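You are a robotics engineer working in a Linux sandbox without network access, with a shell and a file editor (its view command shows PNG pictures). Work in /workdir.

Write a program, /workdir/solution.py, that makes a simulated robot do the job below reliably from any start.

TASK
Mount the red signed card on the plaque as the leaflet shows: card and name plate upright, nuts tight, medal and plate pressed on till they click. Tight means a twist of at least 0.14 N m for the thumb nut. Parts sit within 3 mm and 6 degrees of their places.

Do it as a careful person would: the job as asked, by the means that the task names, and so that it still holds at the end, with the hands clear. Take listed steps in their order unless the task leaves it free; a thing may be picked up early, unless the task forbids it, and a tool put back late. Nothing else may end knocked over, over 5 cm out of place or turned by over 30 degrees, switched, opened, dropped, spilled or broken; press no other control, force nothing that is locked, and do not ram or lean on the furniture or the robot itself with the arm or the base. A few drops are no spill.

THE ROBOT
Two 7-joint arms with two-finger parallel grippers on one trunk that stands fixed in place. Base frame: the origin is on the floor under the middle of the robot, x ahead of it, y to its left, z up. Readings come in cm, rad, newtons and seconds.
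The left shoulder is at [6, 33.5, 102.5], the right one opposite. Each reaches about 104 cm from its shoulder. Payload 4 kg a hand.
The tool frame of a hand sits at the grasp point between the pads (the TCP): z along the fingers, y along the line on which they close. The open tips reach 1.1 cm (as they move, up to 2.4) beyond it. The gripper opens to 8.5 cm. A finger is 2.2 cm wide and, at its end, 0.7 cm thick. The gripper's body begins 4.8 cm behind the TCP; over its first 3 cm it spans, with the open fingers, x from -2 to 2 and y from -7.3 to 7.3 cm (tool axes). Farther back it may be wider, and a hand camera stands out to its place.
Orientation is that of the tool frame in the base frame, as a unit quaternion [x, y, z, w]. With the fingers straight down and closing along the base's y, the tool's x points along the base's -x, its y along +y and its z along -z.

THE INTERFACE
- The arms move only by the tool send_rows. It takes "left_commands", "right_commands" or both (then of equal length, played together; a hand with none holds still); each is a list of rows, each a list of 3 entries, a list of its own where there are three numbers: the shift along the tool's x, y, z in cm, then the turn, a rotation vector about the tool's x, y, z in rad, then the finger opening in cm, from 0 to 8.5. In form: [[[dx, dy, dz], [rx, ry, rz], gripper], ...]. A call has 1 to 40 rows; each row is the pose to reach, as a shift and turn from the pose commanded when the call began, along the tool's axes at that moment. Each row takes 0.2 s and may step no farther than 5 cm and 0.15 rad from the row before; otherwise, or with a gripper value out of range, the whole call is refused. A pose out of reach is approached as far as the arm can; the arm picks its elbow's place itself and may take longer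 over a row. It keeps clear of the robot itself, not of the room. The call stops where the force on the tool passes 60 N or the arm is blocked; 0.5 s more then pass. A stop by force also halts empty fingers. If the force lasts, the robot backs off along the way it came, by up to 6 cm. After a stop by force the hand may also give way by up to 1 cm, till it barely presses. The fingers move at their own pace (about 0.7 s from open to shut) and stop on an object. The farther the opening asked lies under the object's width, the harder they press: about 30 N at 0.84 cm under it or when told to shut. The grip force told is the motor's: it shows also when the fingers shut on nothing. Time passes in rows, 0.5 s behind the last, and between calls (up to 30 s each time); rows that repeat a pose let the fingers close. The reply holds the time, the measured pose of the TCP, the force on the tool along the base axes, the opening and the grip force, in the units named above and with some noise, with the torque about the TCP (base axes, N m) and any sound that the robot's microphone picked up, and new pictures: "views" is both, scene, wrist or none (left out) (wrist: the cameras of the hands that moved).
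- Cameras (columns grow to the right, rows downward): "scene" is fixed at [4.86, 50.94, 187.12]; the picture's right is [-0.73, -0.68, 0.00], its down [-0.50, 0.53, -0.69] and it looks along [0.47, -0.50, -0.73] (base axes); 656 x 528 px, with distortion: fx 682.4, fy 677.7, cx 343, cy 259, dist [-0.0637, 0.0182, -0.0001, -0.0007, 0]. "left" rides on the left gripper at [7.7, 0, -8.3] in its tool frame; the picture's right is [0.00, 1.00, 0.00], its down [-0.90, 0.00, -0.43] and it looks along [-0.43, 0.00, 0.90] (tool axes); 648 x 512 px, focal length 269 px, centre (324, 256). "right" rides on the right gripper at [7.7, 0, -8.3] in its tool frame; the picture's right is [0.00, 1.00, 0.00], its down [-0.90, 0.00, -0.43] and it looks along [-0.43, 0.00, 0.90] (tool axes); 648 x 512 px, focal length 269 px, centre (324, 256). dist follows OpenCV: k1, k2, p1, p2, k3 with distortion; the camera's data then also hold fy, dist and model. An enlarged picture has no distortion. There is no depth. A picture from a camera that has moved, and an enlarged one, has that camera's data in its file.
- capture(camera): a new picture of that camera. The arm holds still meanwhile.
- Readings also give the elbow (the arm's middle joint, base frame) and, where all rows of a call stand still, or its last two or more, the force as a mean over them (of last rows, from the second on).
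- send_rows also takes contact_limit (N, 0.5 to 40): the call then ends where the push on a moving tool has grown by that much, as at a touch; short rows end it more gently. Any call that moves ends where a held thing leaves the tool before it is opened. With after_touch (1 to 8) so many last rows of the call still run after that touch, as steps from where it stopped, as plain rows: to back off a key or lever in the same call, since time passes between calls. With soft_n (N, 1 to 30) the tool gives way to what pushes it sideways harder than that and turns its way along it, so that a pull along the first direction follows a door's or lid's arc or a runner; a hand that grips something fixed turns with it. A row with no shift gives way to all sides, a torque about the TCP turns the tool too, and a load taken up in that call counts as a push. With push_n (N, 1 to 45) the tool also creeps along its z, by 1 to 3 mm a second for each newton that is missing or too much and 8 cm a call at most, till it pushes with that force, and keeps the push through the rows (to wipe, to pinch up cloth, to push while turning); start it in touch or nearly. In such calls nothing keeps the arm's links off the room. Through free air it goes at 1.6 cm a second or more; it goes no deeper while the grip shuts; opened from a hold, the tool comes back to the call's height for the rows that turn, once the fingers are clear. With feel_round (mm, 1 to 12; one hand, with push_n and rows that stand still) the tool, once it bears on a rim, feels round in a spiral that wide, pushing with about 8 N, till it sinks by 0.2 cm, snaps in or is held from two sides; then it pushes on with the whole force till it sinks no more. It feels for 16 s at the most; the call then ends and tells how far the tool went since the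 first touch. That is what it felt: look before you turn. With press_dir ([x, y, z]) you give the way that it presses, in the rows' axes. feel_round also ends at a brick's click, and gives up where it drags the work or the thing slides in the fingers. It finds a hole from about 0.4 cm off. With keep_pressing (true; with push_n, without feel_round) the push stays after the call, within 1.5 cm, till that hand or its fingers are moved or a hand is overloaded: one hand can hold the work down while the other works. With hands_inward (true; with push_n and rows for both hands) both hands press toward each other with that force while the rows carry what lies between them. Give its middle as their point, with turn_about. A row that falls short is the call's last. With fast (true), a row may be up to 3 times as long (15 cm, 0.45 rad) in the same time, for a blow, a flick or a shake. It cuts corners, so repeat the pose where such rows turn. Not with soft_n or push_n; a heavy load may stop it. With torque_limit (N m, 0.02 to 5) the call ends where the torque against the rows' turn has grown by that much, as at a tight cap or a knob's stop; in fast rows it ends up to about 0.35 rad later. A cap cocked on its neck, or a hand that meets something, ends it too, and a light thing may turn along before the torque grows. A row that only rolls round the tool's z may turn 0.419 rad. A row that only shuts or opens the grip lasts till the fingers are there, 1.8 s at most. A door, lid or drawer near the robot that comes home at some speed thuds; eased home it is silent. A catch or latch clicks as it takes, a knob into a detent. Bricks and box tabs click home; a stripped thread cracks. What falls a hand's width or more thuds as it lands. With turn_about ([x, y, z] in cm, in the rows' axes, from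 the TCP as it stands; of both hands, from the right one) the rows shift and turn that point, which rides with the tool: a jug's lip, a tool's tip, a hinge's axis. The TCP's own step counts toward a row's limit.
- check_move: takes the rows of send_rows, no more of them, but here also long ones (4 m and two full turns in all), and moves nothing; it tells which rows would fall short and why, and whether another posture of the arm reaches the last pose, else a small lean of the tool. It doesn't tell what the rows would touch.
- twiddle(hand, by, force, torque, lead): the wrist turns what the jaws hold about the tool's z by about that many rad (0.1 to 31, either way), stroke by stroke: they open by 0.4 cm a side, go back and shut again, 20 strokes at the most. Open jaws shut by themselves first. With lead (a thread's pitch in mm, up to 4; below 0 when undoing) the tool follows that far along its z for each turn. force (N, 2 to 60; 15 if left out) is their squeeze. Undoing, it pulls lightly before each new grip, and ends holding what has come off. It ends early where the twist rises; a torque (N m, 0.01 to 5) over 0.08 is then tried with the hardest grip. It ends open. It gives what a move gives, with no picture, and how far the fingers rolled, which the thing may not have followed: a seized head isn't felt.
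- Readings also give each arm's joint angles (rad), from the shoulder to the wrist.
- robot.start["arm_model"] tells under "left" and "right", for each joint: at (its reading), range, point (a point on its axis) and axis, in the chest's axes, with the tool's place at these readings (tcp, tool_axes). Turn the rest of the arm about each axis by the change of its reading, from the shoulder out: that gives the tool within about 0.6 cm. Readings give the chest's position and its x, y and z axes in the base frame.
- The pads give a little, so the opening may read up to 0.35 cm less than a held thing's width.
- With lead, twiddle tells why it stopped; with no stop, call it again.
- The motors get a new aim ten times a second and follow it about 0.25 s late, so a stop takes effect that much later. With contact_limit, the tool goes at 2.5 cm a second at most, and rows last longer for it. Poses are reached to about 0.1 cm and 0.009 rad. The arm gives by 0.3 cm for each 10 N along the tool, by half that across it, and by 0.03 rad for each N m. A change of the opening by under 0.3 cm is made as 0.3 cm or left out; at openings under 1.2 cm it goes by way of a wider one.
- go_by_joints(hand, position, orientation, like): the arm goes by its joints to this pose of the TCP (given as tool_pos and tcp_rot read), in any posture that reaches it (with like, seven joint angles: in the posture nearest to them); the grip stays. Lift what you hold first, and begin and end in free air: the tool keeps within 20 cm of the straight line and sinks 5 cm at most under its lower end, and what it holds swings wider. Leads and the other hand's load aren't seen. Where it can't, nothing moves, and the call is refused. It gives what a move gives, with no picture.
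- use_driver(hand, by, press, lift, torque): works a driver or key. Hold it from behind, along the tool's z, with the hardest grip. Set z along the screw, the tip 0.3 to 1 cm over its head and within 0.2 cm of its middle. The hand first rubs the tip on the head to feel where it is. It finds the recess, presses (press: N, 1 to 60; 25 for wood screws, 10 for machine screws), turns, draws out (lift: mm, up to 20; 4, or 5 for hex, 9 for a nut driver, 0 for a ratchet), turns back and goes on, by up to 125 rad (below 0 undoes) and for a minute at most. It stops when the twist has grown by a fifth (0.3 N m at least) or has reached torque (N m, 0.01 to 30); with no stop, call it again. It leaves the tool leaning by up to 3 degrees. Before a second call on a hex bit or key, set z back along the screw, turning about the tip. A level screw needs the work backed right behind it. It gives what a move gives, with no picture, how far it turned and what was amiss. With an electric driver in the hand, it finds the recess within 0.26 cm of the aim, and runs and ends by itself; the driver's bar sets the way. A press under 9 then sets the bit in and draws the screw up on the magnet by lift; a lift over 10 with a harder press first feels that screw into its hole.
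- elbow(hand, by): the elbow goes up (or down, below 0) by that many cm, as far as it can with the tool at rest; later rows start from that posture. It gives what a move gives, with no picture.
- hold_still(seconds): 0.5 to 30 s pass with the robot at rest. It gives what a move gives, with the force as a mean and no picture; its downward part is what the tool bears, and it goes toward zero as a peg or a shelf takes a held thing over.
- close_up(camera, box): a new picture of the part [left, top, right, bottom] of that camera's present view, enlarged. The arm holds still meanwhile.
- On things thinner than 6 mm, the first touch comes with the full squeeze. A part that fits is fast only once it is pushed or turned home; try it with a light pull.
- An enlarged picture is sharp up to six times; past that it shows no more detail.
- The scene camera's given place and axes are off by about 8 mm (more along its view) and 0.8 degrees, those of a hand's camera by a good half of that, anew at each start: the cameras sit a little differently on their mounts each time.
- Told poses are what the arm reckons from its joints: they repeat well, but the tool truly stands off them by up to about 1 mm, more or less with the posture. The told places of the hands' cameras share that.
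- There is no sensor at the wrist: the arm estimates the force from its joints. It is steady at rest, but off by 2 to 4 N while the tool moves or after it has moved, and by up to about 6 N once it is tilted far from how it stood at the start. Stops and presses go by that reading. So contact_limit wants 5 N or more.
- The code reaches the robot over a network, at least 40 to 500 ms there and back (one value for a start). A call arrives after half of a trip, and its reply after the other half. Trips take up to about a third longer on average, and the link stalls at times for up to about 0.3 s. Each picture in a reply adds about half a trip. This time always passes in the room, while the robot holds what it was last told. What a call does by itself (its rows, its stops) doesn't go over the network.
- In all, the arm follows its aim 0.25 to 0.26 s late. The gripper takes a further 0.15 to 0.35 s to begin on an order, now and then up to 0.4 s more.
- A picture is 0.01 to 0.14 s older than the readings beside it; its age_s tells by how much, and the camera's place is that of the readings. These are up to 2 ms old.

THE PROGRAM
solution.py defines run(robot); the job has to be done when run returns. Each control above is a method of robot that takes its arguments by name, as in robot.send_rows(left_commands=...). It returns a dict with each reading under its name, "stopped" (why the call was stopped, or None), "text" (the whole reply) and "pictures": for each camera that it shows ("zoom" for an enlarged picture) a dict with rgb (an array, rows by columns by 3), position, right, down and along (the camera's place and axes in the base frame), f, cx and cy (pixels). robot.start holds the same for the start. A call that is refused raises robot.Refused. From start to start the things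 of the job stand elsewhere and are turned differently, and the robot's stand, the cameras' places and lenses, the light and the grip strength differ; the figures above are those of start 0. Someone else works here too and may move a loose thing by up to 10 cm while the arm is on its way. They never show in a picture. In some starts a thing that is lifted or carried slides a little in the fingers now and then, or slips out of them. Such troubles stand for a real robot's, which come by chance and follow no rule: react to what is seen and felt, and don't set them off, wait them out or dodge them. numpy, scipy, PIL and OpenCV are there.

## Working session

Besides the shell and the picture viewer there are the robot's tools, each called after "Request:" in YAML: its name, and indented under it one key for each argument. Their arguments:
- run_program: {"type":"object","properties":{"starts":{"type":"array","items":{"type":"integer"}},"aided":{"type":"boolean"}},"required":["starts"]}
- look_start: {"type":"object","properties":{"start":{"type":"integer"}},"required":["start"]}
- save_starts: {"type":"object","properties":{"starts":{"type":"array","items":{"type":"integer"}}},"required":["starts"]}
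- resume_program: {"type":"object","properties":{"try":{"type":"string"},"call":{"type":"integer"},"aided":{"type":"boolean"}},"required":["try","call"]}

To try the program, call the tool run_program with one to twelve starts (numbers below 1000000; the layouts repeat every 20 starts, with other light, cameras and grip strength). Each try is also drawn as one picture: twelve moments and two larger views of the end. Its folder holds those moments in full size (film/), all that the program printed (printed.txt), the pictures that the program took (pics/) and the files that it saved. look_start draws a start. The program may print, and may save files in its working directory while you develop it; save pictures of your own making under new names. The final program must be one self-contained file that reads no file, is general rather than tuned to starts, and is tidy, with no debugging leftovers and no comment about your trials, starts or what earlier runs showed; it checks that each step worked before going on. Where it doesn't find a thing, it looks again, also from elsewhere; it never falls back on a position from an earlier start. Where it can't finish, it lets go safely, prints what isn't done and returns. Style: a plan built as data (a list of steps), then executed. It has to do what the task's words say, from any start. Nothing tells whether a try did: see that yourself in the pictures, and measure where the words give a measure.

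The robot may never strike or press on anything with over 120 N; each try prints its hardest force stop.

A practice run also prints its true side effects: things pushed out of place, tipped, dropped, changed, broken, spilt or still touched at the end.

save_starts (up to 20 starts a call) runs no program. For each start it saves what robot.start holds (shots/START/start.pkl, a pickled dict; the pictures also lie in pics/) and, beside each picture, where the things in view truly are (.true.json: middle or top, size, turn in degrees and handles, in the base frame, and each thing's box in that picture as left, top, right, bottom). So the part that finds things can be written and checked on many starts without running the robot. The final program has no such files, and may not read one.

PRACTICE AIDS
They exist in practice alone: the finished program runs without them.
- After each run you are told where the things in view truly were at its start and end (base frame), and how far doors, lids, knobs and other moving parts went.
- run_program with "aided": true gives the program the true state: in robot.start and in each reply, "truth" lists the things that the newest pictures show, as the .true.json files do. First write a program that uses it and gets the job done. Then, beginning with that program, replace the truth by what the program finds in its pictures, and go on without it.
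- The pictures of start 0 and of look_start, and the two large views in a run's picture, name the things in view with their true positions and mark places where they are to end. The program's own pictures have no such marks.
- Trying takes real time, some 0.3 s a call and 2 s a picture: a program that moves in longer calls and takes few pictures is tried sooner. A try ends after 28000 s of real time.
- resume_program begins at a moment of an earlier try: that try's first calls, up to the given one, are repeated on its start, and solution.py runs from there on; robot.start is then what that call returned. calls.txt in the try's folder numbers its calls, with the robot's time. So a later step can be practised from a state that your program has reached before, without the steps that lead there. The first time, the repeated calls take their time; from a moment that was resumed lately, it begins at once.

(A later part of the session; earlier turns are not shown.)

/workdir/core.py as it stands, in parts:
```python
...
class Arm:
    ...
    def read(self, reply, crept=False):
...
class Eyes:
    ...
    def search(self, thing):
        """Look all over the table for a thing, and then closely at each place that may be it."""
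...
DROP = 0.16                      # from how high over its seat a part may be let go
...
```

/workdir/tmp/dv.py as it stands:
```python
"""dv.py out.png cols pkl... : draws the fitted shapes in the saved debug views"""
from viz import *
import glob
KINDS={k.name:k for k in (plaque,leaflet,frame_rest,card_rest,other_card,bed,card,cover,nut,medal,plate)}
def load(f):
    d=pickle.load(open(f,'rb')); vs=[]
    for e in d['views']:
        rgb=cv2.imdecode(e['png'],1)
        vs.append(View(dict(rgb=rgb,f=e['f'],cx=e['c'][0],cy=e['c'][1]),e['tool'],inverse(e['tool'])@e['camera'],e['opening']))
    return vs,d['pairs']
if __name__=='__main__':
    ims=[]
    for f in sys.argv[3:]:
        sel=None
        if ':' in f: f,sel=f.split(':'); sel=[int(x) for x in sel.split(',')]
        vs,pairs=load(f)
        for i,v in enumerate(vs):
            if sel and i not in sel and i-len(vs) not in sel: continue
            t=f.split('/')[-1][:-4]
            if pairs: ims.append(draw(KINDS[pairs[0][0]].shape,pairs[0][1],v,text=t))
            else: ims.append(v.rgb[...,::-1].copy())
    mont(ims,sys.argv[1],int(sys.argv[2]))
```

View /tmp/a.png

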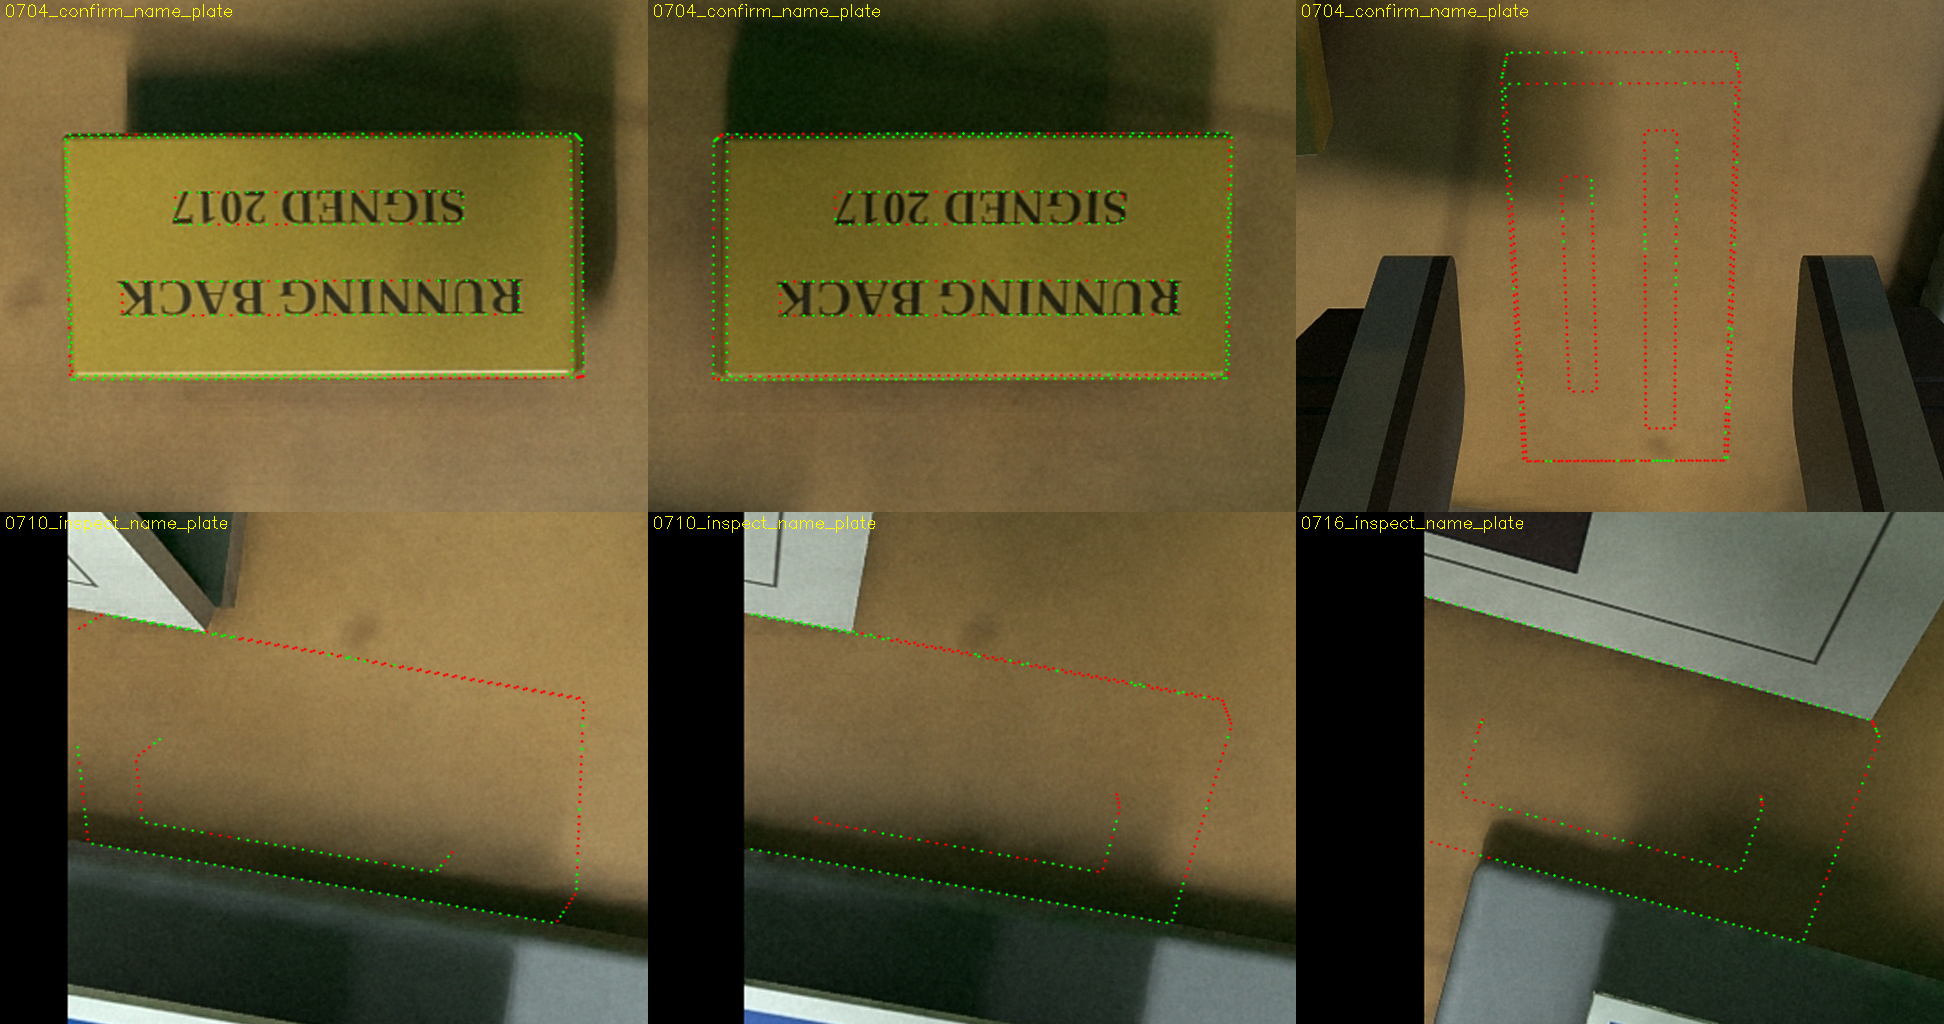

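```bash
cd /workdir && cat > tmp/stats.py <<'EOF'
import re,glob,sys,collections,numpy as np
pat=re.compile(r'^\s*(\d+) #(\d+) inspect (\w+) (.*?) \[(.*?)\] -> \[(\S+) (\S+) (\S+)\|(\S+)° t(\S+)°\] fit (\S+) colour (\S+) above (\S+)')
R=collections.defaultdict(list)
for f in sorted(glob.glob('/workdir/runs/019_*/log.txt')+glob.glob('/workdir/runs/02*_*/log.txt')):
    L=open(f).read().splitlines()
    for i,l in enumerate(L):
        m=pat.match(l)
        if m:
            t=''
            if i+1<len(L) and 'truth' in L[i+1]:
                c=eval(re.search(r'\[.*?\]',L[i+1]).group(0)); t='d=%.1f'%np.hypot(c[0]-float(m[6]),c[1]-float(m[7]))
            R[m[4]].append((float(m[11]),float(m[12]),float(m[10]),f.split('/')[-2][1:].replace('_start','/'),m[2],t))
S={'plaque':(.33,.27),'blue card':(.42,.27),'card bed':(.38,.27),'red card':(.45,.27),'cover':(.34,.27),'thumb nut':(.48,.27),'medal':(.45,.18),'name plate':(.38,.27)}
for k,v in R.items():
    s,t=S[k]; ok=sorted([x for x in v if x[0]>=s and x[1]>=t],key=lambda x:x[0]*x[1])
    b=np.array([x[0]*x[1] for x in ok])
    print('==',k,len(v),'passed',len(ok),'product pct',np.percentile(b,[5,10,25,50]).round(2),'sure*tint %.3f'%(s*t))
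    print('   ','; '.join('%.2f=%.2f*%.2f t%.0f %s#%s %s'%(x[0]*x[1],*x) for x in ok[:(24 if k=='name plate' else 9)]))
EOF
python3 tmp/stats.py
```

```text
== plaque 34 passed 34 product pct [0.24 0.24 0.27 0.33] sure*tint 0.089
    0.23=0.49*0.46 t0 19/97#62 ; 0.23=0.51*0.45 t0 19/85#63 ; 0.24=0.53*0.45 t0 19/93#61 ; 0.24=0.53*0.46 t0 19/88#63 ; 0.25=0.56*0.44 t0 21/128#64 ; 0.25=0.56*0.45 t0 19/99#60 ; 0.26=0.50*0.52 t1 19/95#60 ; 0.26=0.51*0.51 t0 19/92#64 ; 0.27=0.48*0.56 t0 21/122#61 
== red card 76 passed 75 product pct [0.5  0.52 0.56 0.6 ] sure*tint 0.122
    0.39=0.79*0.49 t2 20/106#216 ; 0.39=0.83*0.47 t2 21/129#198 ; 0.43=0.71*0.61 t1 20/101#84 d=0.1; 0.49=0.77*0.64 t16 20/114#211 d=0.2; 0.50=0.69*0.72 t1 20/104#216 d=0.1; 0.51=0.68*0.75 t0 21/128#84 ; 0.51=0.70*0.73 t1 20/115#80 d=0.0; 0.51=0.83*0.62 t0 19/98#82 ; 0.52=0.78*0.67 t0 20/111#250 d=0.0
== blue card 34 passed 34 product pct [0.58 0.6  0.63 0.66] sure*tint 0.113
    0.50=0.63*0.80 t0 21/128#90 ; 0.57=0.75*0.76 t0 21/126#89 ; 0.59=0.73*0.81 t0 20/111#87 ; 0.60=0.74*0.81 t1 20/115#86 ; 0.60=0.74*0.81 t0 21/123#87 ; 0.61=0.74*0.82 t0 21/125#88 ; 0.61=0.73*0.84 t0 19/85#88 ; 0.62=0.76*0.81 t1 19/95#86 ; 0.63=0.74*0.85 t0 20/110#87 
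== medal 129 passed 61 product pct [0.28 0.35 0.47 0.53] sure*tint 0.081
    0.18=0.69*0.26 t61 20/106#652 d=0.6; 0.23=0.81*0.29 t26 19/82#94 ; 0.24=0.84*0.29 t1 20/106#95 d=0.1; 0.28=0.79*0.35 t26 21/122#94 ; 0.31=0.81*0.38 t0 21/128#96 ; 0.34=0.78*0.43 t27 20/106#621 d=0.3; 0.35=0.75*0.47 t26 20/100#485 d=0.3; 0.37=0.72*0.51 t27 19/98#94 ; 0.38=0.78*0.49 t27 20/100#516 d=0.4
== name plate 81 passed 78 product pct [0.14 0.15 0.2  0.33] sure*tint 0.103
    0.11=0.39*0.28 t160 21/128#710 ; 0.13=0.38*0.34 t164 21/128#797 ; 0.13=0.39*0.34 t163 21/128#803 ; 0.14=0.41*0.33 t170 21/128#734 ; 0.14=0.40*0.34 t166 21/128#791 ; 0.14=0.43*0.32 t162 21/128#785 ; 0.14=0.43*0.33 t148 21/128#750 ; 0.15=0.44*0.33 t160 21/128#779 ; 0.15=0.45*0.33 t162 21/128#728 ; 0.15=0.44*0.34 t161 21/128#722 ; 0.15=0.43*0.36 t169 21/128#809 ; 0.16=0.47*0.33 t160 21/128#756 ; 0.16=0.46*0.34 t169 21/128#762 ; 0.17=0.53*0.32 t154 20/110#730 ; 0.17=0.50*0.34 t175 20/110#773 d=6.8; 0.17=0.46*0.37 t163 20/110#749 d=7.3; 0.17=0.53*0.33 t136 20/110#736 d=7.1; 0.18=0.52*0.35 t177 20/110#762 d=7.1; 0.19=0.55*0.34 t159 21/128#716 ; 0.19=0.56*0.34 t141 20/110#756 d=7.1; 0.25=0.54*0.46 t1 19/92#103 ; 0.25=0.53*0.47 t2 20/106#101 d=0.1; 0.28=0.54*0.51 t2 19/93#100 ; 0.28=0.54*0.52 t1 20/115#98 d=0.0
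== cover 66 passed 65 product pct [0.28 0.29 0.32 0.36] sure*tint 0.092
    0.25=0.49*0.52 t1 21/124#107 ; 0.28=0.55*0.50 t20 20/100#365 d=0.1; 0.28=0.56*0.50 t0 21/130#105 ; 0.28=0.54*0.52 t0 20/104#108 d=0.0; 0.28=0.67*0.42 t0 21/128#334 ; 0.29=0.55*0.52 t0 19/85#107 ; 0.29=0.61*0.47 t19 20/100#358 ; 0.29=0.58*0.50 t0 20/110#106 d=0.0; 0.29=0.65*0.45 t15 20/104#371 
== card bed 54 passed 52 product pct [0.36 0.38 0.4  0.41] sure*tint 0.103
    0.34=0.47*0.72 t0 20/107#154 d=0.1; 0.35=0.56*0.63 t0 20/110#193 d=0.1; 0.36=0.64*0.56 t0 20/100#189 d=0.0; 0.36=0.59*0.61 t2 20/110#161 d=0.1; 0.37=0.55*0.68 t1 20/115#162 d=0.0; 0.38=0.61*0.62 t2 20/110#155 ; 0.38=0.55*0.69 t1 20/101#115 d=0.1; 0.38=0.53*0.72 t0 21/122#113 ; 0.38=0.59*0.65 t3 20/103#203 d=0.2
== thumb nut 289 passed 213 product pct [0.29 0.33 0.49 0.56] sure*tint 0.130
    0.23=0.73*0.31 t90 21/130#135 ; 0.24=0.58*0.42 t90 19/94#168 ; 0.25=0.72*0.35 t90 20/110#136 d=0.7; 0.26=0.75*0.35 t90 20/103#138 d=0.6; 0.27=0.78*0.34 t89 19/96#329 ; 0.27=0.76*0.35 t90 20/103#481 d=0.7; 0.27=0.70*0.38 t90 21/123#426 ; 0.27=0.74*0.36 t90 20/103#427 d=0.7; 0.27=0.74*0.36 t90 20/103#465 d=0.7
```

```bash
cd /workdir && sed -n '/STEP 4/,/STEP 5/p' runs/021_start128/log.txt | cut -c1-230; python3 - <<'EOF'
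import re,glob,numpy as np
for f in sorted(glob.glob('/workdir/runs/020_*/log.txt')):
    L=open(f).read().splitlines()
    for i,l in enumerate(L):
        m=re.search(r'FORCED DROP (medal|name plate) .*tool \[(.*)\]',l)
        if m:
            t=np.array(m[2].split(),float)
            for k in L[i:i+8]:
                if 'truth' in k:
                    c=eval(re.search(r'\[.*?\]',k).group(0)); print(m[1],'%.1f'%np.hypot(*(t[:2]-c[:2])),k.split('tilt')[1],end=' | '); break
EOF
```

```text
 342 #186 STEP 4 lay the red card upright in the bed
 342 #186 plan red card right final w 6.35 held [0.00 0.00 1.41|90.0° t180.0°] pick [43.17 -31.17 96.64|0.1° t179.6°] place [40.67 0.89 97.73|-6.3° t179.5°]
 352 #193 plaque right [40.22 -2.89 95.13|-96.0° t0.5°] 0.66
 352 #193 plan red card right final w 6.35 held [0.00 0.00 1.41|90.0° t180.0°] pick [43.17 -31.17 96.64|0.1° t179.6°] place [40.60 1.06 97.67|-6.0° t179.5°]
 356 #196 confirm red card [-0.010 -0.019 0.037] [0.181 0.217 -0.046] joint 0.79 own 0.67
 360 #199 grip red card right [43.13 -31.16 96.71|0.2° t179.5°] open 6.35 N 18.20 miss [0.026 0.035 0.035] F [1.000 2.200 -0.500]
 363 #202 hold red card FIRM 0.74[-0.043 0.042 -0.004]-0.06 0.75[-0.036 0.040 -0.018]0.01
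 366 #203    > send_rows stopped in row 7 (right hand): the held thing left the tool
 367 #204 SETBACK the red card has slipped out of the fingers
 374 #211 inspect right red card [43.109 -31.258 95.444] -> [43.11 -31.18 95.25|-106.4° t0.4°] fit 0.75 colour 0.77 above 2.01
 383 #217 plaque right [40.21 -2.88 95.13|-96.0° t0.5°] 0.63
 383 #217 plan red card right final w 6.35 held [0.00 0.00 1.41|90.0° t180.0°] pick [43.10 -31.19 96.66|-16.4° t179.6°] place [40.59 1.07 97.67|-6.0° t179.5°]
 388 #220 confirm red card [-0.007 -0.020 0.023] [0.214 -0.079 -0.053] joint 0.78 own 0.53
 392 #223 grip red card right [43.13 -31.19 96.68|-16.6° t179.4°] open 6.35 N 18.50 miss [-0.032 0.028 -0.001] F [0.500 1.700 0.000]
 395 #226 hold red card FIRM 0.75[-0.012 0.044 -0.004]-0.26 0.75[-0.003 0.043 -0.020]-0.22
 407 #231 hold red card FIRM 0.72[0.001 0.002 0.000]0.06 0.72[0.000 0.002 0.000]0.07
 408 #233 confirm plaque [0.001 -0.023 0.020] [-0.002 0.001 0.016] joint 0.56 own 0.31
 413 #236 insert red card rise 0.32 off [0.019 0.012] F [-0.500 -2.300 9.100] N 17.70
 424 #237    > send_rows the right tool went since the first touch: [0.03, 0.02, -0.16] | stopped in row 2 (right hand): it sank and bears again, or is held from two sides
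 424 #237 insert red card rise 0.16 off [0.079 0.030] F [1.700 1.400 -1.200] N 17.70
 434 #245 plaque right [40.23 -2.69 95.07|-95.6° t0.5°] 0.57
 434 #245 accept red card score 0.63 aside 0.14 rise 0.48 deg 2.37 [0.096 0.100 0.270]
 434 #245 SETBACK the red card does not sit home
 443 #252 inspect left red card [40.670 1.162 96.716] -> [40.72 0.96 96.56|-95.9° t2.7°] fit 0.74 colour 0.81 above 3.14
 443 #252 plan red card left final w 6.35 held [0.00 0.00 1.41|90.0° t180.0°] pick [40.65 0.97 97.97|-5.9° t177.3°] place [40.58 1.26 97.61|-5.6° t179.5°]
 452 #258 plaque left [40.32 -2.87 95.17|-96.0° t0.5°] 0.45
 452 #258 plan red card left final w 6.35 held [0.00 0.00 1.41|90.0° t180.0°] pick [40.65 0.97 97.97|-5.9° t177.3°] place [40.70 1.07 97.71|-6.0° t179.5°]
 456 #261 confirm red card [-0.008 0.002 0.018] [-0.001 0.085 0.009] joint 0.79 own 0.83
 460 #264 grip red card left [40.62 0.99 97.98|-5.8° t177.4°] open 6.35 N 17.10 miss [0.029 0.010 -0.011] F [-1.500 0.300 1.400]
 462 #267 hold red card FIRM 0.65[0.009 0.028 -0.000]0.07 0.66[0.016 0.029 -0.013]0.17
 465 #270 hold red card FIRM 0.71[-0.000 0.008 -0.000]0.04 0.71[0.006 0.007 -0.012]0.12
 467 #272 confirm plaque [-0.002 -0.027 0.055] [0.012 0.004 0.078] joint 0.55 own 0.73
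 471 #275 insert red card rise 0.15 off [0.044 -0.087] F [-1.300 0.700 2.900] N 17.50
 480 #283 plaque left [40.32 -2.88 95.20|-95.7° t0.5°] 0.49
 480 #283 accept red card score 0.71 aside 0.13 rise 0.43 deg 2.66 [0.037 0.120 0.223]
 480 #283 SETBACK the red card does not sit home
 486 #289 inspect left red card [40.795 1.032 96.804] -> [40.74 1.02 96.51|-95.7° t2.9°] fit 0.77 colour 0.78 above 3.06
 486 #289 plan red card left final w 6.35 held [0.00 0.00 1.41|90.0° t180.0°] pick [40.67 1.01 97.92|-5.8° t177.1°] place [40.67 1.07 97.74|-5.7° t179.5°]
 492 #292 confirm red card [-0.009 -0.009 0.023] [-0.102 -0.056 -0.025] joint 0.79 own 0.78
 496 #295 grip red card left [40.64 1.00 97.97|-5.6° t177.1°] open 6.35 N 17.80 miss [0.021 -0.002 0.028] F [-0.600 0.800 1.400]
 499 #298 hold red card FIRM 0.67[-0.017 0.030 -0.002]-0.16 0.67[-0.006 0.027 -0.020]-0.09
 501 #301 hold red card FIRM 0.70[-0.000 0.007 -0.000]-0.02 0.71[0.007 0.004 -0.013]0.06
 503 #303 confirm plaque [-0.007 -0.023 0.025] [0.013 0.001 -0.109] joint 0.57 own 0.57
 508 #306    > send_rows stopped in row 8 (left hand): TOUCH
 508 #306 insert red card rise 0.36 off [0.063 0.005] F [-2.700 1.200 1.700] N 18.20
 519 #307    > send_rows the left tool went since the first touch: [-0.3, 0.13, -0.22] | stopped in row 2 (left hand): it sank and bears again, or is held from two sides
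 519 #307 insert red card rise 0.13 off [-0.267 0.133] F [-3.000 -0.200 1.300] N 18.00
 528 #315 plaque left [39.95 -2.81 95.23|-95.9° t0.5°] 0.58
 528 #315 accept red card score 0.76 aside 0.15 rise 0.14 deg 1.10 [-0.084 0.119 0.059]
 528 #315 STEP 5 set the cover on the studs
medal 5.4  26 | medal 2.9  27 | medal 1.3  110 | medal 4.1  0 | medal 3.7  27 | medal 1.2  0 | medal 5.2  27 | medal 3.6  61 | medal 1.0  0 | name plate 3.9  34 | name plate 0.5  0 | medal 5.8  27 | name plate 3.8  42 | medal 0.1  0 | name plate 2.8  6 | name plate 7.0  0 | medal 0.0  0 | name plate 3.8  34 | medal 5.6  11 | medal 0.2  0 | name plate 4.8  34 | 
```

```bash
cd /workdir && for k in "card bed" "red card" cover "thumb nut" medal "name plate"; do echo "$k: inserts $(cat runs/019_*/log.txt runs/02*_*/log.txt | grep -c "insert $k rise") feel $(cat runs/019_*/log.txt runs/02*_*/log.txt | grep -A1 "first touch" | grep -c "insert $k")  nothome $(cat runs/019_*/log.txt runs/02*_*/log.txt | grep -c "$k does not sit")"; done; cat runs/019_*/log.txt runs/021_*/log.txt | grep SETBACK | sed 's/.*SETBACK //' | sort | uniq -c | sort -rn; python3 - <<'EOF'
import re,glob,collections,numpy as np
R=collections.defaultdict(list)
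for f in glob.glob('/workdir/runs/019_*/log.txt')+glob.glob('/workdir/runs/02*_*/log.txt'):
    for l in open(f):
        m=re.search(r'accept (.*) score (\S+) aside (\S+) rise (\S+) deg (\S+)',l)
        if m: R[m[1]].append([float(x) for x in m.groups()[1:]])
        m=re.search(r'confirm (.*?) \[.* joint (\S+) own (\S+)',l)
        if m: R['confirm '+m[1]].append([float(x) for x in m.groups()[1:]])
for k,v in sorted(R.items()):
    v=np.array(v); print(k,len(v),*[np.percentile(c,[0,5,50,95,100]).round(2) for c in v.T])
EOF
```

```text
card bed: inserts 33 feel 1  nothome 0
red card: inserts 48 feel 12  nothome 3
cover: inserts 34 feel 1  nothome 0
thumb nut: inserts 99 feel 0  nothome 0
medal: inserts 31 feel 4  nothome 0
name plate: inserts 32 feel 5  nothome 0
     12 the plaque is not where it was
      8 there is no way to take the name plate as it lies
      6 the thumb nut has slipped out of the fingers
      6 the red card has slipped out of the fingers
      4 the cover has slipped out of the fingers
      3 the red card does not sit home
      3 the name plate has slipped out of the fingers
      3 the fingers did not close properly on the name plate
      2 the thumb nut is not where it was
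      2 the name plate is not where it was
      1 the thumb nut sits askew in the fingers
      1 the red card has slid too far in the fingers
      1 the medal has slipped out of the fingers
      1 the fingers did not close properly on the thumb nut
      1 the card bed has slipped out of the fingers
card bed 33 [0.44 0.45 0.5  0.56 0.57] [0.02 0.02 0.04 0.08 0.09] [0.02 0.03 0.1  0.19 0.24] [0.17 0.34 0.62 1.13 1.39]
confirm card bed 46 [0.53 0.54 0.58 0.63 0.65] [0.54 0.57 0.66 0.74 0.78]
confirm cover 54 [0.56 0.6  0.65 0.73 0.74] [0.41 0.52 0.64 0.75 0.77]
confirm medal 54 [0.66 0.76 0.81 0.84 0.84] [0.5  0.69 0.8  0.84 0.85]
confirm name plate 44 [0.37 0.38 0.6  0.66 0.67] [0.18 0.27 0.64 0.71 0.72]
confirm plaque 268 [0.39 0.46 0.58 0.7  0.75] [0.03 0.28 0.57 0.76 0.8 ]
confirm red card 66 [0.73 0.75 0.8  0.84 0.86] [0.53 0.62 0.8  0.87 0.88]
confirm thumb nut 152 [0.44 0.72 0.79 0.82 0.86] [0.14 0.6  0.74 0.81 0.85]
cover 33 [0.56 0.57 0.64 0.73 0.76] [0.02 0.02 0.06 0.09 0.1 ] [-0.02 -0.01  0.05  0.11  0.15] [0.11 0.16 0.41 0.81 0.93]
medal 30 [0.32 0.35 0.42 0.47 0.48] [0.   0.   0.03 0.06 0.09] [-0.08 -0.04  0.02  0.14  0.16] [0.11 0.13 1.19 3.63 4.27]
name plate 29 [0.44 0.44 0.48 0.53 0.53] [0.01 0.01 0.03 0.06 0.06] [-0.08 -0.05  0.1   0.16  0.18] [0.46 0.52 1.19 2.15 3.6 ]
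red card 36 [0.51 0.58 0.74 0.83 0.84] [0.01 0.02 0.05 0.14 0.15] [0.05 0.08 0.12 0.44 0.48] [0.02 0.1  0.48 2.38 2.66]
thumb nut 101 [0.51 0.57 0.68 0.77 0.79] [0.   0.01 0.03 0.06 0.08] [-0.09 -0.04  0.03  0.09  0.2 ] [0.22 0.59 1.47 3.13 4.24]
```

```bash
cd /workdir && grep -H "accept medal" runs/019_*/log.txt runs/02*_*/log.txt | sort -k6 -n | head -3 | cut -c1-150; grep -H "confirm plaque" runs/02*_*/log.txt | awk '{print $NF,$1,$2,$3}' | sort -n | head -8; f=$(grep -H "accept medal" runs/02*_*/log.txt | sed 's/: */ /' | sort -k7 -n | head -1); echo $f; d=$(echo $f | cut -d/ -f2); n=$(echo $f | grep -o '#[0-9]*' | tr -d '#'); cd tmp; python3 dv.py /tmp/a.png 2 ../runs/$d/dbg/$(printf %04d $n)_accept_medal.pkl
```

```text
runs/020_start111/log.txt: 870 #442 accept medal score 0.45 aside 0.01 rise 0.06 deg 0.98 [-0.008 0.008 0.057]
runs/020_start110/log.txt:1186 #665 accept medal score 0.32 aside 0.02 rise 0.06 deg 1.70 [-0.015 -0.001 0.062]
runs/021_start120/log.txt:1394 #411 accept medal score 0.34 aside 0.05 rise -0.05 deg 3.39 [0.022 0.041 -0.050]
0.31 runs/021_start123/log.txt:1613 #514 confirm
0.31 runs/021_start128/log.txt: 408 #233
0.34 runs/020_start106/log.txt:1375 #697 confirm
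0.34 runs/021_start120/log.txt: 912 #325
0.35 runs/021_start128/log.txt: 936 #466
0.36 runs/021_start123/log.txt: 352 #187
0.37 runs/021_start131/log.txt:1297 #369 confirm
0.38 runs/021_start123/log.txt: 310 #160
runs/020_start110/log.txt 1186 #665 accept medal score 0.32 aside 0.02 rise 0.06 deg 1.70 [-0.015 -0.001 0.062]
```

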